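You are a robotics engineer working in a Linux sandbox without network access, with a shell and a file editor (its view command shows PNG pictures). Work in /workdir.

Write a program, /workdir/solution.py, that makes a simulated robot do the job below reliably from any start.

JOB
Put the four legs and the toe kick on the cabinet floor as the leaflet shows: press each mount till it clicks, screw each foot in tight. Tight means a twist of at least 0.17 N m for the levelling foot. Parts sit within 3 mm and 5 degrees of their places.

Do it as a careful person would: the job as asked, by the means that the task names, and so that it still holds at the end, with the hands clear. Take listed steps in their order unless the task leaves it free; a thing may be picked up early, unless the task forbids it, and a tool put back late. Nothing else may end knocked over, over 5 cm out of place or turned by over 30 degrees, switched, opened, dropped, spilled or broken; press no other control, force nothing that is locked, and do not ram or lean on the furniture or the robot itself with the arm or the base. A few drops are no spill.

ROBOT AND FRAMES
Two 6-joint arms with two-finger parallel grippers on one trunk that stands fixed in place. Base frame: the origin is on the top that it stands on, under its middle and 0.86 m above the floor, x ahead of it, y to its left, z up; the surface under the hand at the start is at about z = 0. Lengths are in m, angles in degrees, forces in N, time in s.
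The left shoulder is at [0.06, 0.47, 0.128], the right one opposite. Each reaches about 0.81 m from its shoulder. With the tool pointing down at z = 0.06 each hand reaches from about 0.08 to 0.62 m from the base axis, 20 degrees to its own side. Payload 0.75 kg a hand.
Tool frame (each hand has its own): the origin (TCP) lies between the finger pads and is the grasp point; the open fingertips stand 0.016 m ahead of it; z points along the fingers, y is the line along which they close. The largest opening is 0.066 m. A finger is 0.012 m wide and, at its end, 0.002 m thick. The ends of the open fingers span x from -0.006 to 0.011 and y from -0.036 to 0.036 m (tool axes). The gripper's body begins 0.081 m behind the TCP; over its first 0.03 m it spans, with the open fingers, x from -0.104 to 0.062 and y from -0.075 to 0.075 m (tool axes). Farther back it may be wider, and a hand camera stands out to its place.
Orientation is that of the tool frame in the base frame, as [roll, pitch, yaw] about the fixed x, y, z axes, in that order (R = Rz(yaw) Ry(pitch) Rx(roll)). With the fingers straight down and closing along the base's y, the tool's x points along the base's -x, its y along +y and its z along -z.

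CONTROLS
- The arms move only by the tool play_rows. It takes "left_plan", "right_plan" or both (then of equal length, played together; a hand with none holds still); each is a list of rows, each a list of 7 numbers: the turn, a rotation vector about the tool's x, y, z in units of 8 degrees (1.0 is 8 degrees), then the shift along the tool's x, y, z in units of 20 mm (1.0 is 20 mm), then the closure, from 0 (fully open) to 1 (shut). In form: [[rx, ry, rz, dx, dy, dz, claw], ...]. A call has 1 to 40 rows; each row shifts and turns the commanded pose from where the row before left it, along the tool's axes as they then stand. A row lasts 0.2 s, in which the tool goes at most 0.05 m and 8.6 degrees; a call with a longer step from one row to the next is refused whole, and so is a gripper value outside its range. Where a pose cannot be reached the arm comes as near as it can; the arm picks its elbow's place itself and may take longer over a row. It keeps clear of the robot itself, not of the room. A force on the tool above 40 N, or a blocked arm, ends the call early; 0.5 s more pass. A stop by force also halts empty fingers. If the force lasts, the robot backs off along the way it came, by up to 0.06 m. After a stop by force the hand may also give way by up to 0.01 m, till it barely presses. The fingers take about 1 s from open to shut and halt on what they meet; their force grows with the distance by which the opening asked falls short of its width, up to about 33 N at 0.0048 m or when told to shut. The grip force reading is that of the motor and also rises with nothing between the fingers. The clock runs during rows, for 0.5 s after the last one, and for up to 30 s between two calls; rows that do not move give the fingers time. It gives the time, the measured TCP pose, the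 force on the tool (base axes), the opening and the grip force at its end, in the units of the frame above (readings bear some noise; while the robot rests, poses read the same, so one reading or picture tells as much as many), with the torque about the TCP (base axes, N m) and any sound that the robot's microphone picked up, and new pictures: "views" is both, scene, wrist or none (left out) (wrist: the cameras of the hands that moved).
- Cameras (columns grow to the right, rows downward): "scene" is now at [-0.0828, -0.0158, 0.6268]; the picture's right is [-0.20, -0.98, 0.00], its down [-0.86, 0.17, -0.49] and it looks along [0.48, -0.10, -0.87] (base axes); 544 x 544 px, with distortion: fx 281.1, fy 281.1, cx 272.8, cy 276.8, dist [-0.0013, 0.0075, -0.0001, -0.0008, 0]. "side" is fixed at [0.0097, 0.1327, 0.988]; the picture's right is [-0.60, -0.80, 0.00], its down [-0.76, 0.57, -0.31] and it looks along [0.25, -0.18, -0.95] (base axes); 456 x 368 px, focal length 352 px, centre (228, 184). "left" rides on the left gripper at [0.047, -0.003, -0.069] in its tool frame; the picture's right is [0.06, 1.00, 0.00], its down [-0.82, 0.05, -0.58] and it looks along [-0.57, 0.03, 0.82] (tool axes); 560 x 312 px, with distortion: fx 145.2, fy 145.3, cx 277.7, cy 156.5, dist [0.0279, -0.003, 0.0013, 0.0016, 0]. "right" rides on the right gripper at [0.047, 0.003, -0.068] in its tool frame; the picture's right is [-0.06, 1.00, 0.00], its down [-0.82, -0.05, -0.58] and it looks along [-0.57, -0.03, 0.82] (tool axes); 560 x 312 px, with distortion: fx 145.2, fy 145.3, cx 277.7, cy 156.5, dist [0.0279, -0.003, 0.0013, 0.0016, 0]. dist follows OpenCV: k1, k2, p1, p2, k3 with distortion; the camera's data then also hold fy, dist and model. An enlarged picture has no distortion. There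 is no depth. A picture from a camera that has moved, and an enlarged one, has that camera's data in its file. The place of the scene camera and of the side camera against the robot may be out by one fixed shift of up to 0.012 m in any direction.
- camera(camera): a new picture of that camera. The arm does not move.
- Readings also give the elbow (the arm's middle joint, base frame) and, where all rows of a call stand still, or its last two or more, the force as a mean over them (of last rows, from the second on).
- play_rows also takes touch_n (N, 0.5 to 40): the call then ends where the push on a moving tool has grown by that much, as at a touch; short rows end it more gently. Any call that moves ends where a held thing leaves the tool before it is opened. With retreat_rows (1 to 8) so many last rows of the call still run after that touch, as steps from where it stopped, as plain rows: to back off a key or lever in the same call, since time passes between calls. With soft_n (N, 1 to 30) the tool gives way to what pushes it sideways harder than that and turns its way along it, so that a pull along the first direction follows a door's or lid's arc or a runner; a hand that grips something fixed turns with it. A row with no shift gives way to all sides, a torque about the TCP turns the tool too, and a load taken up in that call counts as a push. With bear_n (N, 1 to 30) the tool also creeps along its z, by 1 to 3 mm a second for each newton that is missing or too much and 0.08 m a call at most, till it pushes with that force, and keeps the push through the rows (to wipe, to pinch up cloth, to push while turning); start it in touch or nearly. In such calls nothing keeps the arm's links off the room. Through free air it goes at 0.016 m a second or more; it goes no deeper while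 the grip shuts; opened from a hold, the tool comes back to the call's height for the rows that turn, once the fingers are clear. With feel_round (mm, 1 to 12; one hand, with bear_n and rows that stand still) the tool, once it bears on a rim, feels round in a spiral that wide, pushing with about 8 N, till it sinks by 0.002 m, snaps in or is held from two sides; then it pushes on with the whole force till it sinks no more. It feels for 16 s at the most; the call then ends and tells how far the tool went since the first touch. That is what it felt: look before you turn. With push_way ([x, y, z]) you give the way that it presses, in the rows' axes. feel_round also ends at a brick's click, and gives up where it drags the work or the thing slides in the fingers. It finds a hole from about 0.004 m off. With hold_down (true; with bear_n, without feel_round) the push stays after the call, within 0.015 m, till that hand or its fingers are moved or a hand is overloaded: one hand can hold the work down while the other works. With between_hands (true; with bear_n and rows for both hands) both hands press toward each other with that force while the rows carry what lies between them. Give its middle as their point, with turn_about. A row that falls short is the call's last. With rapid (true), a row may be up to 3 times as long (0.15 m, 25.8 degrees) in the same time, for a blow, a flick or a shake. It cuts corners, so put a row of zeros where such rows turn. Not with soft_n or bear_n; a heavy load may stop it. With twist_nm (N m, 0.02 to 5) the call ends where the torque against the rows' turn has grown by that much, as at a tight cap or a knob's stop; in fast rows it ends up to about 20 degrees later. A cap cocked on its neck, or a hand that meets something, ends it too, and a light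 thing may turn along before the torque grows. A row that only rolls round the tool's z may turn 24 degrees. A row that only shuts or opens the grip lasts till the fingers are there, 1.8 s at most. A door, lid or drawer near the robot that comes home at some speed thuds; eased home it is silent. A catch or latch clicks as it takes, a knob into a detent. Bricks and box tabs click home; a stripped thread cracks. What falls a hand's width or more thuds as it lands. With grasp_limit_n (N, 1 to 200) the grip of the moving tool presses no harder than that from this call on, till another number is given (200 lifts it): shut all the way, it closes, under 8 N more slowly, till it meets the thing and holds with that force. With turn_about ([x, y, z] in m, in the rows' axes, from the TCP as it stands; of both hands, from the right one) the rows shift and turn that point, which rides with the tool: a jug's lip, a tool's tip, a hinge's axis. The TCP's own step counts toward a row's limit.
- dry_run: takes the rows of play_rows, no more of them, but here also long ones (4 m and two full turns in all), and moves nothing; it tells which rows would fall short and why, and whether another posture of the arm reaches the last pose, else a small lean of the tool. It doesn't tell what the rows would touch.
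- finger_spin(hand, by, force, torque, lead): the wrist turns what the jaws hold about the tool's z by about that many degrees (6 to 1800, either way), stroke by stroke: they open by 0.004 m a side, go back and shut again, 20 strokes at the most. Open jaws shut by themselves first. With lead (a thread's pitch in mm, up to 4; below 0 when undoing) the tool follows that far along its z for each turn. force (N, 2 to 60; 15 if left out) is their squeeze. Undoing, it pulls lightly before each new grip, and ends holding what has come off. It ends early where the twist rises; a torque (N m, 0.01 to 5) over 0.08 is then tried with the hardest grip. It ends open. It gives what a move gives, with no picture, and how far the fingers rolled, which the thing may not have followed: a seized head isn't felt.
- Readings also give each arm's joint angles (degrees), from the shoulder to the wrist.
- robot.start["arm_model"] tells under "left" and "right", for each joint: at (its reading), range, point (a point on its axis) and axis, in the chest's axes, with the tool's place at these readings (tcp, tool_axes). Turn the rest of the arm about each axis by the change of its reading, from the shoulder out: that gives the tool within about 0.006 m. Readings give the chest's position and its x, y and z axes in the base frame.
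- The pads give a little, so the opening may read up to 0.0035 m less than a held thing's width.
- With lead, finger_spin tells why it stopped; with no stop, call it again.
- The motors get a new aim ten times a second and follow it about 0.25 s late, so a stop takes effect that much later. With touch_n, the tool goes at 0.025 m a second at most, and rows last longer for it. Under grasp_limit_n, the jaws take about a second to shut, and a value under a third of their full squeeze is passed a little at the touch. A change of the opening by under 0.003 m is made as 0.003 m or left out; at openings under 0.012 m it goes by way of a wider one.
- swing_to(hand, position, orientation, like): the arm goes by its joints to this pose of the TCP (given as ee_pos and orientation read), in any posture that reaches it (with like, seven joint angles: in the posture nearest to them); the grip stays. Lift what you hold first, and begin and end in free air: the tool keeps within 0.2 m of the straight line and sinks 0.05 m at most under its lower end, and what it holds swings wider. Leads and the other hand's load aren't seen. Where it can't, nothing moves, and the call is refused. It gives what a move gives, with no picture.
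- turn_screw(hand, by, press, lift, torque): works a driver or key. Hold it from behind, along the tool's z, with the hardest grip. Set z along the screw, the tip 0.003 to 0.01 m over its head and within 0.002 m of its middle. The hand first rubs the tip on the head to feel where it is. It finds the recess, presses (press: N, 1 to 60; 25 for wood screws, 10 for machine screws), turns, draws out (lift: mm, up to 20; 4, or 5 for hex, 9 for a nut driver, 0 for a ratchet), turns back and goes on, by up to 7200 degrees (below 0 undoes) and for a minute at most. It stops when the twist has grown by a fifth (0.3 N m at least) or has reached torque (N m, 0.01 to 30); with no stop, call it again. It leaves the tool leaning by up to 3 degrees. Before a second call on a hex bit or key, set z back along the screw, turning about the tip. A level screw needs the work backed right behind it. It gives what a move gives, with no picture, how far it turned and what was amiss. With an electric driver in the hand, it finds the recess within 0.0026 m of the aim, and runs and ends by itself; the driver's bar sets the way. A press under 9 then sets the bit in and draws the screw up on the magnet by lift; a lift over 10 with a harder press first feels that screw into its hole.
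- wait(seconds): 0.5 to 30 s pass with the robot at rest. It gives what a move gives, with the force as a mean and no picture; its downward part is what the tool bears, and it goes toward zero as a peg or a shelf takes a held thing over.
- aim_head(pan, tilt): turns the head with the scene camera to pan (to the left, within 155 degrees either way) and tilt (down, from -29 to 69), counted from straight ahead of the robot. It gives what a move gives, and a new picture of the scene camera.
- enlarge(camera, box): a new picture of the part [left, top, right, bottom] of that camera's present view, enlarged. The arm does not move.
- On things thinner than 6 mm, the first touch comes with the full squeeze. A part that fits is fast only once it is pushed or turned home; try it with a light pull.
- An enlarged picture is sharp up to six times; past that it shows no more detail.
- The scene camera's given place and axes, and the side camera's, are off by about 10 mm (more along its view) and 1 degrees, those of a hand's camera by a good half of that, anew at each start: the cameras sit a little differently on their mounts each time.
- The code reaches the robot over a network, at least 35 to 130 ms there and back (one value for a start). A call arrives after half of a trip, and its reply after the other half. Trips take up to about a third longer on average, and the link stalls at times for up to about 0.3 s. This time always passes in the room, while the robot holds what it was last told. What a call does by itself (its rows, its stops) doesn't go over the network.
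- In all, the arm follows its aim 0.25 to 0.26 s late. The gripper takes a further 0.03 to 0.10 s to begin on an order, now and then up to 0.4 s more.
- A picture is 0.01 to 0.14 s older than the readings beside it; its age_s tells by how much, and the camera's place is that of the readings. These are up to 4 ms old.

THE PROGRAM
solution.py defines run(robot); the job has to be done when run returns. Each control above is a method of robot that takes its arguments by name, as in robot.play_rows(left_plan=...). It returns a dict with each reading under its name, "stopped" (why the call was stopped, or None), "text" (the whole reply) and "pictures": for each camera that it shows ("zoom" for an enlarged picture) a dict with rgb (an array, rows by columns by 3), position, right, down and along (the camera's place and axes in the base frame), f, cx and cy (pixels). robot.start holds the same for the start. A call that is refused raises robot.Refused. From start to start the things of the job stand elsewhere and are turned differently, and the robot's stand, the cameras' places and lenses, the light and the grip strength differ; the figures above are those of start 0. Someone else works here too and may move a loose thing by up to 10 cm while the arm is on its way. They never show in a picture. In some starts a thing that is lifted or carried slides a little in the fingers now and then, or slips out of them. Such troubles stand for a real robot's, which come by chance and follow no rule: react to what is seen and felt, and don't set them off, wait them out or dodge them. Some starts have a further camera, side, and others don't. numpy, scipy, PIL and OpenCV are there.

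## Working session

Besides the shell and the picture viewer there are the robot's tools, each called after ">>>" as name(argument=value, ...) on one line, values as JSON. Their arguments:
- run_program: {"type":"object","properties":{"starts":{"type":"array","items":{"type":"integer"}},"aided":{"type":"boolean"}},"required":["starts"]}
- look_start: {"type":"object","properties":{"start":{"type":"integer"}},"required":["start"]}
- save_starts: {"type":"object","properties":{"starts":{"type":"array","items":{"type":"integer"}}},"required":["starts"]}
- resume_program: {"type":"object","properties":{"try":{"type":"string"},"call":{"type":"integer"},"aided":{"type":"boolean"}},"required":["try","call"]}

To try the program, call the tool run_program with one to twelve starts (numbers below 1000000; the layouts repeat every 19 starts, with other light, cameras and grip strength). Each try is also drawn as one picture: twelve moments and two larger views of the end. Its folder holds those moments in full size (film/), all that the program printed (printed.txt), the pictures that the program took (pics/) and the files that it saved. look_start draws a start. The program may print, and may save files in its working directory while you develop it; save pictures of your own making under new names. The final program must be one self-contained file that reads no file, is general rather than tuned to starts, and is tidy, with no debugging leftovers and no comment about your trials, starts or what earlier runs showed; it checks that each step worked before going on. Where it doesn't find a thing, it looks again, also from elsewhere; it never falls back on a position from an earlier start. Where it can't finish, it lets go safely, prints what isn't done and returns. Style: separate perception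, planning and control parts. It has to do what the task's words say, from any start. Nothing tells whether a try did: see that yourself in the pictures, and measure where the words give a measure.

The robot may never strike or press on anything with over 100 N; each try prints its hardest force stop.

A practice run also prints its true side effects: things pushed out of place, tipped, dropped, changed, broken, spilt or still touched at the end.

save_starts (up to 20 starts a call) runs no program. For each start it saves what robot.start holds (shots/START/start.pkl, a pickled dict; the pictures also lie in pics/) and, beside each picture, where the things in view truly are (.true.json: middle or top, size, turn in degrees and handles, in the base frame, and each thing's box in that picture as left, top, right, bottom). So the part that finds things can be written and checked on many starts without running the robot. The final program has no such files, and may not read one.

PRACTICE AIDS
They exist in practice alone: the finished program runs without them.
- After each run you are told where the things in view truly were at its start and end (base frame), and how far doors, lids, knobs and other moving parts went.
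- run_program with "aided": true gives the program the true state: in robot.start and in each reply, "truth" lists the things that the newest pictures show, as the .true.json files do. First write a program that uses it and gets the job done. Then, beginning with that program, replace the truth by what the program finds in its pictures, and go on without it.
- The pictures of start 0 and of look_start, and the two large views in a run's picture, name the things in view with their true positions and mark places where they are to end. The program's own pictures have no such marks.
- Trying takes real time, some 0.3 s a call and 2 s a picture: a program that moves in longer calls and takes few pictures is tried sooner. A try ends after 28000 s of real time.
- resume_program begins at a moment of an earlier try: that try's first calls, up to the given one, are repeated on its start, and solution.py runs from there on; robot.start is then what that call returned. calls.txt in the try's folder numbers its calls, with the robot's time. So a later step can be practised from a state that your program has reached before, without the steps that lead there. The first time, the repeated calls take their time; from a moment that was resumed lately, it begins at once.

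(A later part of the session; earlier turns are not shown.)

```bash
cd /workdir && cat src/60_planning.py
```

```text
# ----------------------------------------------------------------------------
# Planning
# ----------------------------------------------------------------------------

Move = namedtuple('Move', 'cost side pose opening aim', defaults=(np.inf, None, None, None, None))
SPINS = [frame(rot_z(a)) for a in rad(np.arange(0, 360, 15))]
# Height at which the pads touch a part, how that changes as the tool leans, and the most it may lean.
HOLDS = {MOUNT: (0.007, 0.009, 90), TUBE: (0.021, 0, 170), KICK: (0.026, 0, 50), FOOT: (0.011, -0.001, 140)}
REGRASP_COST = 3.5
HOLE_REACH, OVERHANG = 0.548, 0.01
# The room round its own shoulder that an arm keeps its hand out of.
PEDESTAL = Ring(0.112, -0.2, 0.06)
HAND_POINTS = hand_points(FULL_GAP)


def cheapest(moves):
    return min(moves, key=lambda move: move.cost, default=Move())


def grasp(shape, lean):
    """The tool's pose on a part; it leans about the line along which the fingers close."""
    low, rise, _ = HOLDS[shape]
    across = (KICK.FACE + KICK.BACK) / 2 if shape is KICK else 0
    return backed(frame(rot_y(np.pi + rad(lean)), [0, across, low + rise * abs(np.sin(rad(lean)))]), PAD)


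def grasps(shape):
    """All grasps of a part, each with its cost, the straightest first."""
    for lean in sorted(range(-HOLDS[shape][2], HOLDS[shape][2] + 1, 10), key=abs):
        for roll in (SPINS[0], SPINS[12]) if shape is KICK else SPINS[:1]:
            yield min(abs(lean) / 40, 1.5), grasp(shape, lean) @ roll


def spins(shape):
    return SPINS[:1] if shape is KICK else SPINS


def clearance(points, obstacles, enough=0.03):
    """The least distance from each set of points (last but one axis) to the obstacles."""
    flat = points.reshape(-1, 3)
    room = np.full(len(flat), enough)
    for body in obstacles:
        near = ((flat - body.place) ** 2).sum(1) < (body.shape.radius + enough) ** 2
        if near.any():
            room[near] = np.minimum(room[near], body.distance(flat[near]))
    return room.reshape(points.shape[:-1]).min(-1)


def carried(poses, points):
    """The points as they lie with each of the poses."""
    poses = np.asarray(poses)
    return points @ np.swapaxes(poses[..., :3, :3], -1, -2) + poses[..., None, :3, 3]


def arc(start, goal, bump, count):
    """A joint path that eases in and out, while the shoulder lifts the arm by the bump on the way."""
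    share = np.arange(1, count + 1) / count
    path = start + np.outer(share ** 2 * (3 - 2 * share), goal - start)
    path[:, 1] -= bump * np.sin(np.pi * share)
    return path


def pointing_down(place, yaw=0.0):
    return frame(rot_z(yaw) @ rot_y(np.pi), place)


class Planner:
    """Chooses arms, grasps, paths and places from what is known about the table.

    It shuns moves like those that have failed, and with each failure accepts a little less room for the fingers."""

    def __init__(self, table, arms):
        self.table, self.arms = table, arms
        self.failed = []

    def strain(self, side, pose):
        """How awkward a pose is for an arm; infinite if it cannot take it."""
        joints = self.arms[side].model.joints(pose)
        if joints is None:
            return np.inf
        _, _, elbow, twist, bend, roll = abs(deg(joints))
        if elbow < 25 or twist > 80 or deg(joints[4]) < 14 or bend > 120 or roll > 166:
            return np.inf
        if elbow > 135 and PEDESTAL.distance(apply(pose, HAND_POINTS) - self.arms[side].model.shoulder).min() < 0:
            return np.inf
        return (max(0, 55 - elbow) / 40 + max(0, 30 - bend) / 20 + max(0, roll - 130) / 80 + (twist / 70) ** 2
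                + 0.08 * abs(joints - self.arms[side].joints).sum())

    def caution(self, side, pose):
        """A cost for being like the moves that have failed."""
        return sum(np.exp(-(norm(pose[:3, 3] - move.pose[:3, 3]) / 0.05) ** 2)
                   * (0.4 + 1.2 * (move.side == side) * (pose[:3, 1] @ move.pose[:3, 1]) ** 4
                      * np.exp(-(angle_between(pose[:3, 2], move.pose[:3, 2]) / 20) ** 2))
                   for move in self.failed if move.side)

    def reach(self, side, place):
        model = self.arms[side].model
        return norm((place - model.shoulder - model.shift)[..., :2], axis=-1)

    def best_pose(self, side, poses, width, rise, obstacles, steepest=62):
        """The best of the tool poses at which to grip or let go of a thing of that width.

        The hand has to get there along its fingers, and straight down from the height rise."""
        poses = np.array([pose for pose in poses if tilt_of(pose) > 180 - steepest])
        costs = np.array([self.strain(side, pose) + 0.8 * ((180 - tilt_of(pose)) / 45) ** 2 for pose in poses])
        if not np.isfinite(costs).any():
            return Move()
        poses, costs = poses[np.isfinite(costs)], costs[np.isfinite(costs)]
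        ways = [[pose, backed(pose, 0.015), backed(pose, 0.035), raised(pose, rise / 2), raised(pose, rise)]
                for pose in poses]
        costs += [0.5 * max(self.strain(side, way[2]), self.strain(side, way[4])) + self.caution(side, way[0])
                  for way in ways]
        moves = []
        for spare, extra, least in ((0.022, 0, 0.002), (0.011, 0.8, 0.002), (0.007, 3, -0.001 * min(1 + len(self.failed), 4))):
            opening = min(width + spare, FULL_GAP)
            room = clearance(carried(ways, hand_points(opening)), obstacles).min(1)
            totals = costs + extra + np.where(room < least, np.inf, 3 * (1 - np.minimum(room / 0.016, 1)) ** 2)
            moves.append(Move(totals.min(), side, poses[totals.argmin()], opening))
            if cheapest(moves).cost < costs.min() + (0.8 if not extra else 3):
                break
        return cheapest(moves)

    def seat_for(self, side, held, seats):
        """The best way to put a held part into one of the seats."""
        fitting, obstacles, back = FITTINGS[held.shape], self.table.everything, inverse(held.pose)
        return cheapest(self.best_pose(side, [self.table.target(seat) @ spin @ back for spin in spins(held.shape)],
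                                       fitting.width, fitting.travel + 0.014, obstacles, 54)._replace(aim=seat)
                        for seat in seats)

    def stands(self, shape, seats, but=None):
        """Free places to set a part down, from where it can go to one of the seats, or else that are out of the way.

        Each is a cost and the poses in which the part may rest there."""
        table, stands = self.table, []
        things = [body for body in table.assembly[1:] + table.loose if body is not but] + self.panel_track()
        helpers = [side for side in SIDES
                   if any(self.reach(side, table.mouths(seat).mean(0)) < HOLE_REACH + 0.03 for seat in seats)]
        for ground in table.grounds[0 if seats else 1:2]:
            steps = (np.linspace(-half, half, int(half / 0.0175) * 2 + 1) for half in ground.shape.HALF - 0.04)
            for place in apply(ground.pose, lattice(*steps, [0])):
                reach = min((self.reach(side, place) for side in helpers), default=0)
                for tilt in FITTINGS[shape].rests if reach < 0.54 else ():
                    count = 12 if tilt or shape is KICK else 1
                    poses = [frame(rot_z(yaw_of(ground.pose) + 2 * np.pi * k / count) @ rot_y(rad(tilt)), place)
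                             for k in range(count)]
                    poses = np.array([raised(pose, place[2] - apply(pose, shape.points)[:, 2].min()) for pose in poses])
                    points = carried(poses, shape.points[::5])
                    room = clearance(points, things, 0.05)
                    points[..., 2] = np.maximum(points[..., 2], place[2] + 0.008)
                    free = (room > 0.012) & (clearance(points, table.everything[-3:] + [table.panel]) > 0.0075)
                    if free.any():
                        cost = tilt / 40 + max(0, reach - 0.44) * 10 + (0.05 - room[free].min()) * 30
                        stands.append((cost, poses[free]))
        return sorted(stands, key=lambda stand: stand[0])

    def stand_for(self, side, held, stands):
        """The best way to set a held part down."""
        best, back, tried = Move(), inverse(held.pose), 0
        for cost, rests in stands:
            poses = [rest @ spin @ back for rest in rests for spin in spins(held.shape)[::1 if len(rests) == 1 else 6]]
            if cost > best.cost - 0.5 or tried == 10:
                break
            if self.reach(side, rests[0][:3, 3]) < 0.56 and max(map(tilt_of, poses)) > 125:
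                move = self.best_pose(side, poses, FITTINGS[held.shape].width, 0.05, self.table.everything, 55)
                best, tried = cheapest([best, move._replace(cost=move.cost + cost)]), tried + 1
        return best

    def pick(self, bodies, seats):
        """The best grasp of one of the bodies: to fit it at once, or else to set it down and take it anew."""
        shape, best = bodies[0].shape, Move()
        for extra in (0, REGRASP_COST) if seats else (REGRASP_COST,):
            stands = self.stands(shape, seats, bodies[0] if len(bodies) == 1 else None) if 0 < extra < best.cost - 2 else []
            for cost, hold in grasps(shape) if stands or not extra else ():
                held = Body(shape, inverse(hold))
                for side in SIDES if cost + extra < best.cost - 0.3 else ():
                    move = cheapest(self.best_pose(
                        side, [body.pose @ spin @ hold for spin in spins(shape)],
                        FITTINGS[shape].width, 0.035, [other for other in self.table.everything if other is not body]
                    )._replace(aim=(body, held)) for body in bodies if self.reach(side, body.place) < 0.8)
                    if move.cost + cost + extra < best.cost:
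                        then = self.stand_for(side, held, stands) if extra else self.seat_for(side, held, seats)
                        best = cheapest([best, move._replace(cost=move.cost + cost + extra + then.cost)])
        return best

    def put(self, side, seats):
        """The best way to get rid of the part in a hand: aim is its seat, or None where it is set down."""
        held = self.table.held[side]
        move = self.seat_for(side, held, seats)
        if move.cost > REGRASP_COST + 1:
            aside = self.stand_for(side, held, self.stands(held.shape, seats))
            move = cheapest([move, aside._replace(cost=aside.cost + REGRASP_COST)])
        return move

    def from_above(self, seat, hold, width):
        """The best way to bring the upright tool to a placed part; hold is its pose in the part's frame."""
        body = self.table.part(seat)
        place = apply(body.pose, hold[:3, 3])
        yaws = yaw_of(body.pose) + rad([0, 180] if seat.shape is KICK else np.arange(0, 360, 15))
        others = [other for other in self.table.everything if not other.same(body)]
        return cheapest(self.best_pose(side, [pointing_down(place, yaw) for yaw in yaws], width, 0.02, others)
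                        for side in SIDES)

    def stroke(self, seat):
        """The arm to screw a foot in, the wrist's angle at which to begin a stroke, and the stroke's length."""
        body = self.table.part(seat)
        place = body.place + grasp(FOOT, 0)[:3, 3]
        others = [other for other in self.table.everything if not other.same(body)]
        rolls, options = np.arange(-165, 166, 15), []
        for side, arm in self.arms.items():
            joints = self.upright(side, raised(frame(None, place), 0.015)[:3, 3], 0)
            if joints is not None:
                poses = [shifted(arm.model.pose(np.r_[joints[:5], rad(roll)]), -0.018 * UP) for roll in rolls]
                free = np.r_[0, clearance(carried(poses, HAND_POINTS), others) > 0.004, 0]
                for first, end in np.flatnonzero(np.diff(free)).reshape(-1, 2):
                    options.append((end - first - 20 * self.reach(side, place), side, rolls[first], rolls[end - 1]))
        if not options:
            raise Trouble('no arm can turn the foot')
        _, side, first, last = max(options)
        return side, rad(first), last - first

    def upright(self, side, place, roll):
        """The joints that point the tool down at a place with the wrist at the given roll, or None."""
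        model = self.arms[side].model
        joints = model.joints(pointing_down(place, np.arctan2(*(place - model.shoulder)[1::-1])))
        return None if joints is None else np.r_[joints[:5], roll]

    def on_foot(self, side, seat, roll):
        """The tool's pose to turn a foot, with the wrist at the given roll."""
        joints = self.upright(side, self.table.part(seat).place + grasp(FOOT, 0)[:3, 3], roll)
        if joints is None:
            raise Trouble('the foot is out of reach')
        return self.arms[side].model.pose(joints)

    def firm_way(self, side, seat):
        """The level way, rather toward the panel's middle, in which an arm is stiffest at a seat."""
        place = self.table.part(seat).place
        way = unit((place - self.arms[side].model.shoulder) * [1, 1, 0])
        return way if way @ (self.table.panel.place - place) > 0 else -way

    def hover(self, side, pose, opening):
        """Where to look from before going on to a pose."""
        for way in (0.08, 0.06, 0.045):
            room = clearance(apply(backed(pose, way), hand_points(opening)), self.table.everything)
            if room > 0.01 and np.isfinite(self.strain(side, backed(pose, way))):
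                return backed(pose, way)
        return backed(pose, 0.035)

    def lookout(self, side, pose, seat):
        """A pose near the given one from which the hand camera sees past the held part to the seat's mouth."""
        arm, held = self.arms[side], self.table.held[side]
        if seat.shape is KICK:
            return raised(pose, FITTINGS[KICK].travel + 0.03)
        rim = self.table.mouths(seat) + circle(0.01 if seat.shape is MOUNT else 0.017, 0.001, 12)[0]
        points = np.r_[hand_points(arm.gap), held.points[::4]]
        level = [unit(way - way[2] * UP) for way in pose[:3, :2].T]
        best = -np.inf, raised(pose, FITTINGS[seat.shape].travel + 0.014)
        for back, aside, up in lattice([0, 0.02, 0.035, 0.05, 0.065], [0, -0.04, 0.04], [0.018, 0.035, 0.06]):
            place = shifted(pose, -back * level[0] + aside * level[1] + (FITTINGS[seat.shape].travel + up) * UP)
            eye = place @ arm.model.camera
            local = apply(inverse(eye), rim)
            seen = ((abs(local[:, :2]) < local[:, 2:] * [1.5, 0.98]).all(1)
                    & ~hidden(rim, eye[:3, 3], [held.moved(place), Body(gripper(arm.gap), place)]
                              + self.table.assembly[1:] + self.table.loose))
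            merit = seen.mean() - 3 * norm([back, aside, up])
            if merit > best[0] and np.isfinite(self.strain(side, place)) and clearance(
                    apply(place, points), self.table.everything) > 0.012:
                best = merit, place
        return best[1]

    def end_view(self, body):
        """The best way to look at one end of a round part from above."""
        moves, others = [], [other for other in self.table.everything if other is not body]
        for side, arm in self.arms.items():
            for end, out, yaw in lattice([1, -1], [0.75, 0.3, -0.1], rad(np.arange(0, 360, 30))):
                way = end * body.axis
                face, sight = body.place + body.shape.half * way, unit(UP + out * unit(way * [1, 1, 0]))
                turn = pointing_down([0, 0, 0], yaw)[:3, :3]
                turn = aligning(turn @ unit(np.array([-0.55, 0, 1])), -sight) @ turn
                pose = frame(turn, face + 0.19 * sight - turn @ arm.model.camera[:3, 3])
                if (way @ sight > 0.45 and tilt_of(pose) > 135 and not hidden(face[None], face + 0.19 * sight, others)
                        and clearance(apply(pose, HAND_POINTS), others) > 0.012):
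                    moves.append(Move(self.strain(side, pose) + self.caution(side, pose)
                                      + 2 * abs(way @ sight - 0.85), side, pose))
        return cheapest(moves)

    def bump(self, side, goal):
        """The least lift of the shoulder that keeps the hand and its load clear on the way to a posture."""
        arm = self.arms[side]
        if self.table.panel is None:
            return 0.0
        points = hand_points(max(arm.gap, FULL_GAP * (1 - arm.claw)))
        if side in self.table.held:
            points = np.r_[points, self.table.held[side].points[::4]]
        share = np.arange(21) / 20
        way = norm(arm.model.pose(goal)[:3, 3] - arm.pose[:3, 3])
        shortfalls = {}
        for bump in (0, 0.04, 0.1, 0.18, 0.28, 0.4):
            poses = [arm.model.pose(joints) for joints in (arm.joints, *arc(arm.joints, goal, bump, 20))]
            room = clearance(carried(poses, points), self.table.everything)
            wanted = np.minimum(room[0] - 0.002 + 0.15 * way * share, room[-1] - 0.002 + 0.15 * way * (1 - share))
            shortfalls[bump] = (np.minimum(wanted, 0.025) - room).max()
            if shortfalls[bump] <= 0:
                break
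        return min(shortfalls, key=shortfalls.get)

    def parked(self, side):
        return self.arms[side].model.read_joints(pointing_down([0.24, -0.42 * SIDES[side], 0.28], rad(16) * SIDES[side]))

    def panel_views(self, side):
        """Postures, as different as can be, from which a hand camera sees the panel."""
        model, middle, sign = self.arms[side].model, self.table.panel.place, SIDES[side]
        outward = unit((middle - model.shoulder) * [1, 1, 0])
        for spin, pitch, roll, z in ((0, 0, 0, 0.21), (80, 0, 0, 0.17), (70, 22, -18, 0.17), (0, 32, 0, 0.16),
                                     (-70, 22, 18, 0.17), (-85, 0, 0, 0.17), (-20, -18, 0, 0.19)):
            turn = (rot_z(np.arctan2(outward[1], outward[0])) @ rot_y(-rad(pitch)) @ rot([rad(roll), 0, 0])
                    @ rot_y(np.pi) @ rot_z(rad(spin * sign)))
            look = turn @ [-0.2, 0, 1]
            place = middle + look / look[2] * (z + 0.069 - PANEL_Z) - turn @ model.camera[:3, 3]
            place = np.array([np.clip(place[0], 0.15, 0.4), place[1], z])
            for nearer in np.arange(0, 0.4, 0.01):
                pose = frame(turn, place - nearer * outward)
                joints = model.joints(pose)
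                if joints is not None and joints[2] > rad(35) and clearance(
                        apply(pose, HAND_POINTS), self.table.everything) > 0.022:
                    yield joints
                    break

    def table_views(self, side):
        """Poses from which a hand camera sees its side of the board."""
        for x, y, yaw in ((0.36, 0.16, 180), (0.2, 0.2, 90), (0.3, 0.25, 0)):
            pose = pointing_down([x, -y * SIDES[side], 0.27], rad(yaw + 45) * SIDES[side])
            if np.isfinite(self.strain(side, pose)):
                yield pose

    def margins(self, holes):
        """By how much each hole is near enough to the board to bear a push, and within an arm's reach."""
        inside = BOARD.HALF - abs(apply(inverse(self.table.board.pose), holes)[..., :2])
        return np.minimum(inside.min(-1) + OVERHANG, HOLE_REACH - np.min([self.reach(side, holes) for side in SIDES], 0))

    def panel_shift(self):
        """A short shift of the panel after which all holes can be worked at, or None if none is needed or will do."""
        table = self.table
        holes = apply(table.panel.pose, PANEL.HOLES)
        margin = self.margins(holes).min()
        if margin > 0.005:
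            return None
        spots = lattice(*(np.arange(-half, half, 0.004) for half in BOARD.HALF), [0.006])
        posts = np.concatenate([apply(table.board.pose, spots[BOARD.distance(spots) < 0.001])]
                               + [body.points for body in table.loose if body.shape is KICK])
        posts[:, 2] = PANEL_Z - 0.009
        shifts = lattice(*[np.arange(-0.2, 0.2, 0.002)] * 2, [0])
        margins = self.margins(holes + shifts[:, None]).min(1)
        merits = np.minimum(margins, 0.025) - 0.1 * norm(shifts, axis=1)
        for k in np.argsort(-merits):
            if margins[k] > max(0, margin + 0.006) and all(
                    table.panel.distance(posts - share * shifts[k]).min() > 0.004 * share for share in (1, 0.7, 0.4)):
                return shifts[k]
        return None

    def panel_track(self):
        """The room that the panel needs to be shifted."""
        shift = self.panel_shift()
        if shift is None:
            return []
        room = Shape('track', [Block.box([*-PANEL.HALF - 0.012, -0.02], [*PANEL.HALF + 0.012, 0.2])])
        return [Body(room, shifted(self.table.panel.pose, shift * share)) for share in (0.4, 0.8, 1.1)]
```

```bash
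cd /workdir && cat src/70_arm.py
```

```text
# ----------------------------------------------------------------------------
# Control: moving an arm
# ----------------------------------------------------------------------------

DEAD_BAND = rad([0.20, 0.62, 0.55, 0.25, 0.12, 0.32])
STIFFNESS = np.array([43.0, 265.0, 227.0, 10.0, 37.0, 10.4])


class Arm:
    """Moves one arm along joint paths and makes up for the friction in its joints."""

    def __init__(self, robot, side):
        self.robot, self.side = robot, side
        self.model = Kinematics(side)
        self.claw = 0.0
        self.heard = ''
        self.take(robot.start)
        self.forget_aim()
        self.lens = Picture(robot.start['pictures'][side])
        self.model.camera = self.model.given_camera = inverse(self.read_pose) @ self.lens.pose

    def take(self, reply):
        self.reply = reply
        self.heard += str(reply.get('heard', ''))
        turn = Rotation.from_euler('xyz', self.reading('orientation'), degrees=True)
        self.read_pose = frame(turn.as_matrix(), self.reading('ee_pos'))
        sign = SIDES[self.side]
        coarse = rad(self.reading('joint angles'))[[0, 1, 3, 4, 5, 6]] * [sign, 1, 1, sign, 1, sign]
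        fine = self.model.read_joints(self.read_pose, coarse[3])
        self.joints = fine if fine is not None and abs(fine - coarse).max() < rad(0.6) else coarse
        return reply

    def reading(self, name):
        return self.reply[f'{self.side}_{name}']

    @property
    def pose(self):
        return self.model.pose(self.joints)

    @property
    def eye(self):
        return self.pose @ self.model.camera

    @property
    def gap(self):
        return self.reading('finger_gap')

    def play(self, rows, **options):
        return self.take(self.robot.play_rows(**{f'{self.side}_plan': rows}, **options))

    def rows(self, aims):
        """Rows that lead the command through the given joint aims."""
        rows, last = [], self.model.read_pose(self.aim)
        for aim in aims:
            pose = self.model.read_pose(aim)
            turn, shift = rotvec(last[:3, :3].T @ pose[:3, :3]), pose[:3, 3] - last[:3, 3]
            count = int(max(1, np.ceil(norm(shift) / 0.048), np.ceil(deg(norm(turn)) / 8.4)))
            for k in range(count):
                local = (last[:3, :3] @ rot(turn * k / count)).T @ shift
                rows.append([float(x) for x in (*deg(turn) / 8 / count, *local / 0.02 / count, self.claw)])
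            last = pose
        return rows

    def command(self, aims, **options):
        """Plays joint aims; tells whether they were played to the end."""
        rows = self.rows(aims)
        for first in range(0, len(rows), 40):
            reply = self.play(rows[first:first + 40], **options)
            if reply['stopped'] or any('out of reach' in key for key in reply):
                self.forget_aim()
                return False
        self.aim = aims[-1].copy()
        return True

    def forget_aim(self):
        self.aim, self.heading = self.joints.copy(), np.zeros(6)

    def follow(self, path, **options):
        """Follows a joint path, each joint's aim leading by its dead band."""
        aims, turned_at = [], self.joints.copy()
        lead = self.aim - self.joints - DEAD_BAND * self.heading
        for joints in path:
            travel = joints - turned_at
            moved = (abs(travel) > rad(0.12)) | (travel * self.heading > 0)
            self.heading = np.where(moved, np.sign(travel), self.heading)
            turned_at = np.where(moved, joints, turned_at)
            aims.append(joints + lead + DEAD_BAND * self.heading)
        return self.command(aims + aims[-1:], **options)

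    def sweep(self, goal, bump=0.0):
        """Goes to a posture by an arc of the joints."""
        way = norm(self.model.read_pose(goal)[:3, 3] - self.read_pose[:3, 3]) + 0.7 * bump
        count = int(np.ceil(1.5 * max(way / 0.033, deg(abs(goal - self.joints).max()) / 8, 0.5)))
        arrived = self.follow(arc(self.joints, goal, bump, count + (way > 0.01)))
        if arrived and way > 0.05:
            self.aim = self.joints + DEAD_BAND * self.heading
        return arrived

    def line(self, goal, speed=0.01, **options):
        """Goes straight to a pose, speed metres a row."""
        start = self.pose
        twist = difference(goal, start)
        count = int(np.ceil(max(norm(twist[:3]) / speed, deg(norm(twist[3:])) / 5, 1)))
        path = [self.model.joints(twisted(start, twist * (k + 1) / count)) for k in range(count)]
        if any(joints is None for joints in path):
            return False
        return self.follow(path, **options)

    def settle(self, goal, way, tolerance, tries=5):
        """Nudges the joints until the tool is at the pose, less exactly along the way; returns the miss."""
        for left in range(tries, -1, -1):
            miss = difference(goal, self.pose)
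            shift = miss[:3] - np.clip(miss[:3] @ unit(way), -0.0012, 0.0012) * unit(way)
            askew = deg(norm(miss[3:])) > 0.9
            if not left or norm(shift) < tolerance and not askew:
                break
            joints = self.model.joints(goal)
            error = joints - self.joints if askew and joints is not None else self.shift_error(shift)
            heading = np.where(abs(error) > rad(0.03), np.sign(error), 0)
            slack = abs(heading - self.heading) * heading * DEAD_BAND * 0.6
            self.heading = np.where(heading != 0, heading, self.heading)
            aim = self.aim + slack + error * abs(heading)
            if not self.command([aim, aim]):
                break
        return norm(shift)

    def approach(self, goal, way, steps, tolerance):
        """Comes to a pose from the offset way in steps, each correcting the one before; tells whether it got there."""
        for share in np.linspace(1, 0, steps + 1)[1:]:
            pose = shifted(goal, share * way)
            if not self.line(pose) or norm(pose[:3, 3] - self.pose[:3, 3]) > 0.009:
                return False
        return self.settle(goal, way, tolerance) < 0.003

    def jacobian(self):
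        here = self.pose
        return np.column_stack([difference(self.model.pose(self.joints + 1e-4 * step), here) / 1e-4
                                for step in np.eye(6)])

    def shift_error(self, shift):
        """The turns of the three big joints that shift the tool."""
        jacobian = self.jacobian()[:3, :3]
        return np.r_[np.linalg.solve(jacobian.T @ jacobian + 1e-4 * np.eye(3), jacobian.T @ shift), 0, 0, 0]

    def give(self, force):
        """How far each joint's aim has to lie beyond its place for the tool to exert the force."""
        return self.jacobian()[:3].T @ force / STIFFNESS

    def push(self, force):
        aims = [self.aim + self.give(force) * share for share in (0.25, 0.5, 0.75, 1, 1)]
        return self.command(aims)

    def press(self, goal, most, done=lambda: False, pivot=None):
        """Goes straight down toward a pose and pushes harder, up to a force, for as long as it is held up.

        With a pivot, it twists to and fro about the upright through that point when it is held up short of the pose."""
        rate = np.linalg.lstsq(self.jacobian(), -np.r_[UP, 0, 0, 0], rcond=0.01)[0]
        heading = np.where(abs(rate) > 0.4, np.sign(rate), self.heading)
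        lead = self.aim - self.joints + DEAD_BAND * (heading - self.heading)
        self.heading, force, drift, twist, pose = heading, 0.0, np.zeros(3), rad(7), goal
        step = np.clip(most / 7, 2.5, 4)
        while force <= most + 6 and not done():
            miss = pose[:3, 3] - self.pose[:3, 3]
            drift = np.clip(drift + 0.5 * miss * [1, 1, 0], -0.003, 0.003)
            joints = self.model.joints(shifted(pose, drift - (miss[2] + 0.003) * UP))
            if joints is None or miss[2] > 0.004 or norm(miss[:2]) > 0.008:
                break
            if not self.command([joints + lead + self.give(-force * UP)] * 2):
                break
            progress = pose[2, 3] - self.pose[2, 3] - miss[2]
            if progress > 0.0045:
                force = max(0, force - step)
            elif progress < 0.0012:
                if self.reading('ft_force')[2] > most:
                    break
                force += step
                if pivot is not None and force > 18 and miss[2] < -0.0015:
                    twist = -twist
                    pose = frame(rot_z(twist), pivot) @ shifted(goal, -pivot)

    def wriggle(self, goal, turn=0.6):
        """Sinks or rises to a pose in small circles and turns (degrees), so that a close fit finds its way."""
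        height, path = self.pose[2, 3] - goal[2, 3], []
        for share in np.linspace(0, 1, 38):
            size, angle = min(1, 8 * share, 8 * (1 - share)), 10 * np.pi * share
            path.append(self.model.joints(twisted(goal, np.array([
                0.0013 * size * np.cos(angle), 0.0013 * size * np.sin(angle), height * (1 - share),
                0, 0, rad(turn) * size * np.sin(0.6 * angle)]))))
        if all(joints is not None for joints in path):
            self.follow(path)

    def relax(self):
        """Takes the load off the tool."""
        self.command([(self.aim + self.joints) / 2, self.joints])
        self.heading = np.zeros(6)

    def roll(self, angle, step=23.0, **options):
        """Turns the wrist by an angle in degrees; tells whether it got to the end."""
        count = int(np.ceil(abs(angle) / step + 1e-6))
        rows = [[0, 0, float(angle / count / 8), 0, 0, 0, self.claw]] * count + [[0, 0, 0, 0, 0, 0, self.claw]]
        if self.play(rows, **options)['stopped']:
            self.forget_aim()
            return False
        self.aim[5] += rad(angle)
        self.heading[5] = np.sign(angle)
        return True

    def set_opening(self, opening):
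        """Sets the opening that the fingers take during the next move."""
        self.claw = float(np.clip(1 - opening / FULL_GAP, 0, 1))

    def grip(self, opening):
        self.set_opening(opening)
        if self.play([[0, 0, 0, 0, 0, 0, self.claw]])['stopped']:
            self.forget_aim()

    def holds(self, shape):
        return self.claw == 1 and -0.0055 < self.gap - FITTINGS[shape].width < 0.003
```

```bash
cd /workdir && cat src/80_job.py; cat solution_dev.py; cat devrun.py
```

```text
# ----------------------------------------------------------------------------
# Control: the steps of the job
# ----------------------------------------------------------------------------

TIGHT, PITCH = 0.22, 0.003
# The hardest push while the fingers hold a part, and how deep it has to be in before they let go.
PRESSES = {MOUNT: (27, 0.003), TUBE: (27, 0.004), KICK: (10, 0.012), FOOT: (9, 0.006)}


class Job:
    """Fits the parts in the leaflet's order and checks each step."""

    def __init__(self, robot):
        self.failures = Trouble, robot.Refused
        self.arms = {side: Arm(robot, side) for side in SIDES}
        self.table = Table()
        self.eyes = Eyes(robot, self.table)
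        self.planner = Planner(self.table, self.arms)
        self.calibrated = set()
        self.attempt = Move()
        self.fumbles = 0

    def run(self):
        self.work()
        self.leave()
        for shape in FITTINGS:
            left = len(set(self.table.seats(shape)) - self.table.home)
            print(f'{shape.name}: ' + (f'{left} not fitted' if left else 'done'))

    def work(self):
        """Takes step after step. The table is looked over for each kind of part, after each trouble and at the end."""
        looked_for, most = [], 0
        for _ in range(120):
            shape, self.attempt = self.table.due(), Move()
            try:
                if looked_for != [shape]:
                    self.take_stock(shape)
                    looked_for = [shape]
                elif shape is None:
                    return
                else:
                    self.next_step(shape)
            except self.failures as trouble:
                print(f'Trouble: {trouble}.')
                looked_for, self.fumbles = [], self.fumbles + 1
                self.planner.failed.append(self.attempt)
                self.back_off()
            if len(self.table.home) > most:
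                most, self.planner.failed = len(self.table.home), []
            if len(self.planner.failed) > 10:
                return

    def next_step(self, shape):
        table = self.table
        free = [seat for seat in table.seats(shape) if seat not in table.placed]
        unfinished = [seat for seat in table.seats(shape) if seat in table.placed and seat not in table.home]
        track = self.planner.panel_track() if shape is MOUNT else []
        if track:
            free = [seat for seat in free if self.planner.margins(table.mouths(seat)).min() > 0]
        if table.held:
            side, held = next(iter(table.held.items()))
            self.deliver(self.arms[side], free if held.shape is shape and self.fumbles < 3 else [])
        elif unfinished:
            (self.screw_in if shape is FOOT else self.press_home)(unfinished[0])
        elif track and table.home and (not free or len(table.home) > 1):
            blocking = [body for body in table.loose if body.shape is not KICK and clearance(body.points, track) < 0]
            if blocking:
                self.pick(blocking[:1], [])
            else:
                self.shift_panel()
        else:
            self.pick([body for body in table.loose if body.shape is shape], free)

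    def take_stock(self, shape):
        """Looks the table over, and with the hand cameras too if a part that is needed next is missing."""
        for arm in self.arms.values():
            self.park(arm)
        self.eyes.survey()
        for arm in self.arms.values():
            if arm.side not in self.calibrated:
                self.calibrate(arm)
        for arm in self.arms.values():
            for pose in self.planner.table_views(arm.side):
                counted = *self.table.loose, *self.table.held.values(), *self.table.placed
                if shape and sum(thing.shape is shape for thing in counted) < FITTINGS[shape].count:
                    self.go(arm, pose)
                    self.eyes.survey_from(arm)

    def calibrate(self, arm):
        """Finds how the arm and its camera truly stand, from looks at the panel."""
        looks = []
        for joints in list(self.planner.panel_views(arm.side)):
            self.take_posture(arm, joints)
            looks.append((arm.joints, self.eyes.panel_pictures(arm)))
        if not self.eyes.calibrate(arm, looks):
            raise Trouble(f'the {arm.side} arm could not be calibrated')
        self.calibrated.add(arm.side)

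    def park(self, arm):
        joints = self.planner.parked(arm.side)
        if abs(joints - arm.joints).max() > rad(5):
            self.sweep(arm, joints)

    def take_posture(self, arm, joints):
        for other in self.arms.values():
            if other is not arm:
                self.park(other)
        self.sweep(arm, joints)

    def sweep(self, arm, joints):
        arrived = joints is not None and arm.sweep(joints, self.planner.bump(arm.side, joints))
        self.check_hold(arm)
        if not arrived:
            raise Trouble(f'the {arm.side} arm did not get where it should')

    def go(self, arm, pose):
        self.take_posture(arm, arm.model.joints(pose))

    def withdraw(self, arm, way):
        """Moves the tool straight by the offset, or by as much of it as the arm can reach."""
        for share in (1, 0.75, 0.5, 0.3):
            pose = shifted(arm.pose, share * way)
            if arm.model.joints(pose) is not None:
                arm.line(pose)
                return

    def check_hold(self, arm):
        held = self.table.held.get(arm.side)
        if held and not arm.holds(held.shape):
            del self.table.held[arm.side]
            raise Trouble(f'the {held.shape.name} is not in the fingers')

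    def close_in(self, arm, pose, way=0.035):
        """Brings the open hand to a pose along its fingers."""
        if not arm.approach(pose, -way * pose[:3, 2], 3, 0.001):
            raise Trouble('the hand met something on its way')

    def let_go(self, arm, opening):
        arm.relax()
        arm.grip(opening)
        self.table.held.pop(arm.side, None)
        self.withdraw(arm, -0.055 * arm.pose[:3, 2])

    def choose(self, bodies, seats):
        """Chooses one of the bodies and a grasp that suits the seats, and measures it from there."""
        if not bodies:
            raise Trouble('a part cannot be found')
        move, last = self.planner.pick(bodies, seats), Move()
        body = move.aim[0] if move.cost < np.inf else bodies[self.fumbles % len(bodies)]
        if body.shape is not KICK and (move.cost == np.inf or tilt_of(body.pose) > 13 or self.table.misses(body)):
            view = self.attempt = self.planner.end_view(body)
            if view.cost == np.inf:
                self.table.dismiss(body)
            self.go(self.arms[view.side], view.pose)
            self.eyes.inspect(self.arms[view.side], body)
            move = self.planner.pick([body], seats)
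        for _ in range(5):
            if self.table.adopt(body):
                raise Trouble(f'the {body.shape.name} is in a seat already')
            if move.cost == np.inf:
                break
            self.attempt = move
            if move.side == last.side and norm(difference(move.pose, last.pose) / np.repeat([0.025, 0.8], 3)) < 1:
                return move
            arm, last = self.arms[move.side], move
            arm.set_opening(move.opening)
            self.go(arm, self.planner.hover(arm.side, move.pose, move.opening))
            self.eyes.look_at_loose(arm, body)
            move = self.planner.pick([body], seats)
        raise Trouble(f'no grasp of the {body.shape.name} was found')

    def pick(self, bodies, seats):
        move = self.choose(bodies, seats)
        arm, (body, held) = self.arms[move.side], move.aim
        arm.set_opening(move.opening)
        self.go(arm, backed(move.pose, 0.035))
        before = body.place
        self.eyes.look_at_loose(arm, body)
        if norm(body.place - before) > 0.006:
            raise Trouble(f'the {body.shape.name} has moved')
        self.close_in(arm, shifted(move.pose, body.place - before))
        arm.grip(0)
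        if not arm.holds(body.shape):
            arm.grip(move.opening)
            raise Trouble(f'the fingers missed the {body.shape.name}')
        if not self.work_loose(arm, held.moved(arm.pose)):
            arm.relax()
            arm.grip(move.opening)
            raise Trouble(f'the {body.shape.name} sticks')
        self.table.loose.remove(body)
        self.table.held[arm.side], self.fumbles = held, 0
        self.withdraw(arm, 0.045 * UP)
        self.check_hold(arm)
        self.eyes.look_in_hand(arm)

    def work_loose(self, arm, body):
        """Lifts a gripped part a little, twisting it to and fro if it sticks; tells whether it came.

        One that leans in its holder is set upright first."""
        start = arm.pose
        if 2 < tilt_of(body.pose) < 13:
            stem = apply(body.pose, -0.008 * UP)
            start = frame(aligning(body.axis, UP), stem + 0.002 * UP) @ shifted(start, -stem)
            arm.line(start)
        arm.line(raised(start, 0.015))
        if arm.pose[2, 3] > start[2, 3] + 0.009:
            return True
        for _ in range(3):
            arm.relax()
            arm.wriggle(raised(start, 0.025), 2 if body.shape is KICK else 12)
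            if arm.pose[2, 3] > start[2, 3] + 0.02:
                return True
        return False

    def deliver(self, arm, seats):
        self.check_hold(arm)
        move = self.attempt = self.planner.put(arm.side, seats)
        if move.cost == np.inf:
            raise Trouble(f'there is no way to put the {self.table.held[arm.side].shape.name} down')
        (self.set_down if move.aim is None else self.insert)(arm, move)

    def set_down(self, arm, move):
        held = self.table.held[arm.side]
        rest = move.pose @ held.pose
        self.go(arm, raised(move.pose, 0.045))
        self.eyes.look_in_hand(arm)
        pose = self.tool_pose(arm, rest)
        if not arm.approach(raised(pose, 0.004), 0.04 * UP, 3, 0.0015):
            raise Trouble('the hand met something on its way')
        arm.press(pose, 5)
        self.table.loose.append(held.moved(arm.pose))
        self.let_go(arm, move.opening)

    def tool_pose(self, arm, target):
        """The tool's pose that brings the held part to the target, a round part with the least turn."""
        held = self.table.held[arm.side]
        now = arm.pose @ held.pose
        turn = target[:3, :3] if held.shape is KICK else aligning(now[:3, 2], target[:3, 2]) @ now[:3, :3]
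        return frame(turn, target[:3, 3]) @ inverse(held.pose)

    def line_up(self, arm, seat, pose):
        """Measures the held part and its seat, and brings it just over the mouth; returns the tool's pose at home."""
        table, travel = self.table, FITTINGS[seat.shape].travel
        self.go(arm, self.planner.lookout(arm.side, pose, seat))
        seen = [self.eyes.look_at_panel(arm, table.mouths(seat) if seat.shape is MOUNT else ())]
        seen += [self.eyes.look_at_placed(arm, below) for below in table.supports(seat)]
        if not (any(seen) if seat.shape is KICK or self.fumbles else seen[-1]):
            raise Trouble(f'the seat of the {seat.shape.name} cannot be made out')
        if not self.eyes.look_in_hand(arm):
            raise Trouble(f'the {seat.shape.name} cannot be made out in the hand')
        self.go(arm, raised(self.tool_pose(arm, table.target(seat)), travel + 0.016))
        self.eyes.look_in_hand(arm)
        pose = self.tool_pose(arm, table.target(seat))
        arm.approach(raised(pose, travel + 0.004), 0.012 * UP, 2, 0.0006)
        self.check_hold(arm)
        return pose

    def insert(self, arm, move):
        """Puts the held part into its seat and pushes it down."""
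        table, seat, pose = self.table, move.aim, move.pose
        shape, travel, (force, depth) = seat.shape, FITTINGS[seat.shape].travel, PRESSES[seat.shape]
        for again in range(3):
            pose, target = self.line_up(arm, seat, pose), table.target(seat)
            arm.heard = ''
            if shape is KICK or again:
                arm.wriggle(raised(pose, travel - (0.006 if shape is KICK else 0.003)))
            arm.press(pose, force, lambda: 'snap' in arm.heard, target[:3, 3] if shape is TUBE else None)
            arm.relax()
            self.eyes.look_in_hand(arm)
            placed = arm.pose @ table.held[arm.side].pose
            if placed[2, 3] - target[2, 3] < travel - depth or not arm.holds(shape):
                break
            self.withdraw(arm, (travel + 0.015) * UP)
        else:
            raise Trouble(f'the {shape.name} would not go in')
        table.placed[seat] = inverse(table.panel.pose) @ placed
        self.let_go(arm, move.opening)
        self.check_seat(arm, seat)
        if table.standing_out(seat) < 0.0018 and shape is not FOOT and (shape is not MOUNT or 'snap' in arm.heard):
            table.home.add(seat)

    def check_seat(self, arm, seat):
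        self.eyes.look_at_panel(arm)
        if not self.eyes.look_at_placed(arm, seat):
            self.table.unseen[seat] += 1
            raise Trouble(f'the {seat.shape.name} is not in its seat')
        del self.table.unseen[seat]

    def press_home(self, seat):
        """Presses a placed part down with the shut fingers."""
        top = grasp(seat.shape, 0)[:3, 3] * [1, 1, 0] + (seat.shape.half + FINGERTIP + 0.004) * UP
        move = self.attempt = self.planner.from_above(seat, frame(None, top), 0)
        if move.cost == np.inf:
            raise Trouble(f'no arm can press on the {seat.shape.name}')
        arm = self.arms[move.side]
        arm.set_opening(0.04)
        self.go(arm, self.planner.hover(arm.side, move.pose, 0.04))
        self.check_seat(arm, seat)
        place = apply(self.table.part(seat).pose, top)
        pose = frame(move.pose[:3, :3], place - 0.0025 * move.pose[:3, 0])
        arm.grip(0)
        self.go(arm, backed(pose, 0.02))
        self.close_in(arm, pose, 0.02)
        arm.heard = ''
        arm.press(raised(pose, -0.025 - self.table.standing_out(seat)), 15 if seat.shape is KICK else 30,
                  lambda: 'snap' in arm.heard, place if seat.shape is TUBE else None)
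        arm.relax()
        self.withdraw(arm, 0.06 * UP)
        arm.grip(0.04)
        self.check_seat(arm, seat)
        if self.table.standing_out(seat) > 0.0022:
            raise Trouble(f'the {seat.shape.name} does not go down')
        self.table.home.add(seat)

    def screw_in(self, seat):
        """Turns a foot, stroke by stroke, until it is down and has twice withstood the twist.

        A push down, and at the end a little sideways, keeps the tube from turning along."""
        table = self.table
        side, first, stroke = self.planner.stroke(seat)
        arm = self.arms[side]
        arm.set_opening(FULL_GAP)
        self.go(arm, self.planner.hover(side, self.planner.on_foot(side, seat, first), FULL_GAP))
        self.check_seat(arm, seat)
        if table.lean(seat) > 2.5:
            self.straighten(arm, seat, first)
        self.reach_foot(arm, seat, first)
        sideways = self.planner.firm_way(side, seat)
        stops, stalls = 0, 0
        while stops < 2:
            height = table.standing_out(seat)
            last = height < 0.0032 or stalls > 0
            turn = min(stroke, 45 if stops else max(0, height) / PITCH * 360 + 100)
            arm.grip(0)
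            if not arm.holds(FOOT) or stalls > 8:
                arm.grip(FULL_GAP)
                raise Trouble('the foot does not get tight')
            arm.push(last * min(5 + 1.3 * stalls, 9) * sideways - (22 if last else 16) * UP)
            stopped = not arm.roll(turn, 11 if last else 20, twist_nm=TIGHT)
            arm.relax()
            arm.grip(FULL_GAP)
            arm.roll(deg(first - arm.joints[5]))
            if not self.eyes.look_at_placed(arm, seat):
                raise Trouble('the foot is not in its seat')
            stops = stops + 1 if stopped and table.standing_out(seat) < 0.0015 else 0
            stalls += not stops and height - table.standing_out(seat) < 0.5 * PITCH * turn / 360
            if stops < 2:
                arm.settle(self.planner.on_foot(side, seat, first), UP, 0.001, 3)
        self.withdraw(arm, 0.05 * UP)
        self.check_seat(arm, seat)
        for _ in range(2):
            if table.lean(seat) > 1.4:
                self.straighten(arm, seat, first)
        if table.lean(seat) > 2:
            raise Trouble('the leg leans')
        table.home.add(seat)

    def reach_foot(self, arm, seat, roll):
        pose = self.planner.on_foot(arm.side, seat, roll)
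        self.go(arm, backed(pose, 0.025))
        self.close_in(arm, pose, 0.025)

    def straighten(self, arm, seat, roll):
        """Takes a leaning leg by its foot, sets it upright and presses it down with a little turn."""
        self.reach_foot(arm, seat, roll)
        arm.grip(0)
        arm.settle(shifted(arm.pose, 0.07 * (UP - self.table.part(seat).axis)), UP, 0.0007)
        arm.push(-22 * UP)
        arm.roll(30, 11, twist_nm=TIGHT)
        self.let_go(arm, FULL_GAP)
        self.check_seat(arm, seat)

    def shift_panel(self):
        """Drags the panel by a mount that is home."""
        shift = self.planner.panel_shift()
        moves = [self.planner.from_above(seat, grasp(MOUNT, 0), FITTINGS[MOUNT].width)._replace(aim=seat)
                 for seat in self.table.home]
        move = cheapest(move._replace(cost=move.cost + self.planner.strain(move.side, shifted(move.pose, shift)))
                        for move in moves if move.side)
        if move.cost == np.inf:
            raise Trouble('no arm can shift the cabinet floor')
        arm = self.arms[move.side]
        arm.set_opening(move.opening)
        self.go(arm, self.planner.hover(arm.side, move.pose, move.opening))
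        self.check_seat(arm, move.aim)
        pose = frame(move.pose[:3, :3], self.table.part(move.aim).place + grasp(MOUNT, 0)[:3, 3])
        self.go(arm, backed(pose, 0.035))
        self.close_in(arm, pose)
        arm.grip(0)
        for share in (0.25, 0.5, 0.75, 1, 1) if arm.holds(MOUNT) else ():
            if not arm.line(shifted(pose, share * shift), 0.005):
                break
        self.table.panel.pose = shifted(self.table.panel.pose, (arm.pose[:3, 3] - pose[:3, 3]) * [1, 1, 0])
        self.let_go(arm, move.opening)
        self.take_stock(MOUNT)

    def back_off(self):
        """Gets the hands clear after a trouble."""
        for arm in self.arms.values():
            with suppress(Trouble):
                self.check_hold(arm)
            if arm.pose[2, 3] < 0.2:
                arm.relax()
                self.withdraw(arm, 0.05 * (UP if arm.side in self.table.held else -arm.pose[:3, 2]))

    def leave(self):
        """Sets down what the hands still hold and takes them clear."""
        for arm in self.arms.values():
            try:
                if arm.side in self.table.held:
                    self.deliver(arm, [])
                self.park(arm)
            except self.failures as trouble:
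                print(f'The {arm.side} hand is not clear: {trouble}.')


def run(robot):
    Job(robot).run()
import sys; sys.path.insert(0,'/workdir')
import devrun
def run(robot): devrun.run(robot,lambda j,s: devrun.S.t>2300)
"""dev wrapper: logging, overlays, checkpoints. solution.py = 'from devrun import run'"""
import sys,os,time,pickle,glob,shutil,traceback,io,re
import core
from core import *
from dev import overlay
np.set_printoptions(suppress=True,precision=1,linewidth=250)
SHAPES={'PANEL':PANEL,'BOARD':BOARD,'KICK':KICK,'MOUNT':MOUNT,'TUBE':TUBE,'FOOT':FOOT,'NEIGHBOURS':NEIGHBOURS,'ROOM':ROOM}
class S: n=0; t=0; truth=None; f=None; depth=0; robot=None; job=None; stop=None
def log(*a):
    if S.f: print('%4d %6.1f'%(S.n,S.t),'  '*S.depth+' '.join(str(x) for x in a),file=S.f,flush=True)
class Proxy:
    def __init__(s,r): s.r=r; s.Refused=r.Refused; s.start=r.start
    def __getattr__(s,name):
        def call(**k):
            try: reply=getattr(s.r,name)(**k)
            except s.r.Refused as e: log('REFUSED',name,e); raise
            S.n+=1; S.t=reply.get('time',S.t)
            if reply.get('truth'): S.truth=reply['truth']
            return reply
        return call
class P(pickle.Pickler):
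    def persistent_id(s,o):
        for k,v in SHAPES.items():
            if o is v: return k
        if isinstance(o,Proxy): return 'robot'
        if S.robot is not None and o is S.robot.Refused: return 'refused'
    def reducer_override(s,o):
        if isinstance(o,Picture): return (mkpic,(cv2.imencode('.png',o.rgb)[1],o.focal,o.centre,o.pose))
        return NotImplemented
def mkpic(png,f,c,pose): return Picture(dict(rgb=cv2.imdecode(png,1),f=f,cx=c[0]+.5,cy=c[1]+.5),pose)
class U(pickle.Unpickler):
    def persistent_load(s,k): return S.robot if k=='robot' else (S.robot and S.robot.Refused) if k=='refused' else SHAPES[k]
def dump(o,f): 
    with open(f,'wb') as h: P(h).dump(o)
def load(f): return U(open(f,'rb')).load()
def mm(v): return np.round(np.asarray(v)*1000,1)
def desc(x):
    if isinstance(x,Arm): return x.side
    if isinstance(x,Seat): return '%s%d'%(x.shape.name,x.hole)
    if isinstance(x,Shape): return x.name
    if isinstance(x,Body): return '%s@%s/%d°'%(x.shape.name,mm(x.place).round(),tilt_of(x.pose))
    if isinstance(x,Move): return 'Move(%.1f %s %s %s %s)'%(x.cost,x.side,desc(x.pose),x.opening and round(x.opening*1000),desc(x.aim))
    if isinstance(x,np.ndarray) and x.shape==(4,4): return '%s/%d°/%d'%(mm(x[:3,3]),180-tilt_of(x),deg(yaw_of(x)))
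    if isinstance(x,(list,tuple)): return '['+' '.join(desc(y) for y in x)+']'
    if isinstance(x,float): return '%.4g'%x
    if isinstance(x,np.ndarray): return str(np.round(x,3).tolist())
    return '' if callable(x) else str(x)
def wrap(cls,name,after=None):
    f=getattr(cls,name)
    def g(s,*a,**k):
        log(name,*[desc(x) for x in a],k or ''); S.depth+=1; t=time.process_time()
        try: r=f(s,*a,**k)
        except Trouble as e: log('!! TROUBLE',e); raise
        finally: S.depth-=1
        if after: after(s,r,time.process_time()-t,*a)
        return r
    setattr(cls,name,g)
def truth_of(shape,pose):
    if not S.truth: return ''
    c=apply(pose,[0,.0145,0] if shape is KICK else [0,0,-.009] if shape is PANEL else [0,0,0])
    L=[t for t in S.truth if shape.name in t['name']]
    if not L: return ''
    t=min(L,key=lambda t:norm(c-t['centre'])); return 'TRUE %s tilt %s yaw %s err %s'%(mm(t['centre']),t['tilt'],t['yaw'],mm(c-t['centre']))
_locate=core.locate
def locate(shape,guesses,pictures,occluders,tries,*a):
    t=time.process_time(); fit=_locate(shape,guesses,pictures,occluders,tries,*a); pose,share=fit[:2]; g=guesses[0].pose; d=difference(pose,g); who=sys._getframe(1).f_code.co_name.replace('look_','')
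    log('  LOC',who,shape.name,'share %.2f/%d'%fit[1:],'at',mm(pose[:3,3]),'tilt %.1f'%tilt_of(pose),'d',mm(d[:3]),'%.1f°'%angle_between(pose[:3,2],g[:3,2]),'cpu %.1f'%(time.process_time()-t),truth_of(shape,pose))
    tag='ov/%04d_%s'%(S.n,shape.name.split()[-1])
    if who not in('calibrate','lacks','panel_in'): dump(dict(shape=shape,guesses=guesses,pictures=pictures,who=who,occluders=[b for b in occluders],tries=tries,more=a,pose=pose,share=share,truth=S.truth),tag+'.pkl')
    return fit
_hunt=core.hunt
def hunt(shape,poses,pictures,occluders):
    t=time.process_time(); fit=_hunt(shape,poses,pictures,occluders); pose=fit.pose
    log('  HUNT',shape.name,'share %.2f/%d'%fit[1:],'at',mm(pose[:3,3]),'tilt %.1f'%tilt_of(pose),'d',mm(pose[:3,3]-poses[0][:3,3]),'cpu %.1f'%(time.process_time()-t),truth_of(shape,pose))
    dump(dict(shape=shape,guesses=poses,pictures=pictures,who='hunt',occluders=list(occluders),pose=pose,share=fit.share,truth=S.truth),'ov/%04d_%s.pkl'%(S.n,shape.name)); return fit
def install():
    core.locate=locate; core.hunt=hunt
    for n in 'take_stock calibrate pick straighten work_loose line_up deliver set_down insert check_seat press_home screw_in shift_panel back_off leave let_go close_in withdraw'.split():
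        if hasattr(Job,n): wrap(Job,n)
    for n in 'pick put from_above stroke end_view'.split():
        f=getattr(Planner,n)
        def g(s,*a,f=f,n=n):
            t=time.process_time(); r=f(s,*a); log('  plan',n,desc(r),'cpu %.1f'%(time.process_time()-t)); return r
        setattr(Planner,n,g)
    for n in 'press relax push grip approach wriggle'.split(): wrap(Arm,n)
    play=Arm.play
    def p(s,rows,**o):
        r=play(s,rows,**o); T=s.pose
        log('  .',s.side[0],len(rows),mm(T[:3,3]),'%.1f°'%(180-tilt_of(T)),'q6 %.0f'%deg(s.joints[5]),'F',np.array(s.reading('ft_force')),'tz',s.reading('wrist_torque')[2],'gap %.1f'%(s.gap*1000),r['stopped'] or '',r.get('heard','') or '',*[k for k in r if 'out of reach' in k]); return r
    Arm.play=p
    cal=Kinematics.calibrate
    def c(s,sg):
        m=cal(s,sg); log('CAL miss',mm(m),'off',deg(s.offsets),'shift',mm(s.shift),'cam',mm(s.camera[:3,3])); return m
    Kinematics.calibrate=c
    srun=Search.run
    def sr(s,exp):
        t=time.process_time(); f=srun(s,exp); log('SEARCH cpu %.1f'%(time.process_time()-t),'panel',desc(s.table.panel.pose),truth_of(PANEL,s.table.panel.pose))
        for b in f: log('   ',desc(b),'q %.2f'%getattr(b,'quality',-1),truth_of(b.shape,b.pose))
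        cv2.imwrite('ov/%04d_survey.jpg'%S.n,overlay(s.picture,f+s.known+s.table.grounds[:2],scale=1,gamma=.8)[...,::-1]); dump(dict(picture=s.picture,table=s.table,expected=exp,truth=S.truth),'ov/%04d_survey.pkl'%S.n); return f
    Search.run=sr
    lk=Overview.lacks
    def lacks(s,body,things):
        others=[t for t in things if not t.same(body)]; fit=fit_pose(body.shape,guess(body.pose,.002,2),[s.picture],(.003,.002,.0015),others)
        r=lk(s,body,things); log('   SEAT',desc(body),'share %.2f'%fit.share,'colour %.2f sight %.2f'%s.colour_share(Body(body.shape,fit.pose),others),'LACKS'*int(r)); return r
    Overview.lacks=lacks
    nx=Job.next_step
    def n(s,shape):
        log('== STEP',shape.name,'home',len(s.table.home),'placed',len(s.table.placed))
        R={h:a.reply for h,a in s.arms.items()}
        for a in s.arms.values(): a.reply={k:v for k,v in a.reply.items() if k not in('pictures',)}
        dump(dict(job=s,n=S.n,t=S.t,shape=shape),'ck/%04d.pkl'%S.n)
        if S.stop and S.stop(s,shape): raise KeyboardInterrupt
        return nx(s,shape)
    Job.next_step=n
def run(robot,stop=None):
    os.makedirs('ov',exist_ok=True); os.makedirs('ck',exist_ok=True); shutil.copy('/workdir/core.py','core_used.py')
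    S.f=open('log.txt','w'); S.robot=Proxy(robot); S.stop=stop; install(); S.t=robot.start['time']
    try:
        if S.t<.01: job=Job(S.robot)
        else:
            k=os.getcwd().split('_')[-1]; job=None
            for f in sorted(glob.glob('/workdir/runs/*_%s/log.txt'%k),reverse=True):
                for l in open(f):
                    if '== STEP' in l and abs(float(l.split()[1])-S.t)<.151 and job is None:
                        D=load(os.path.dirname(f)+'/ck/%04d.pkl'%int(l.split()[0]))
                        if all(norm(np.array(a.reading('ee_pos'))-robot.start[h+'_ee_pos'])<.002 for h,a in D['job'].arms.items()): job=D['job']; S.n=D['n']; log('resumed from',f)
            job.failures=Trouble,robot.Refused; job.fumbles=0
        S.job=job; job.run()
    except KeyboardInterrupt: print('dev stop')
    except Exception: log(traceback.format_exc()); print(traceback.format_exc()[-600:])
    log('END cpu %.0f'%time.process_time())
```

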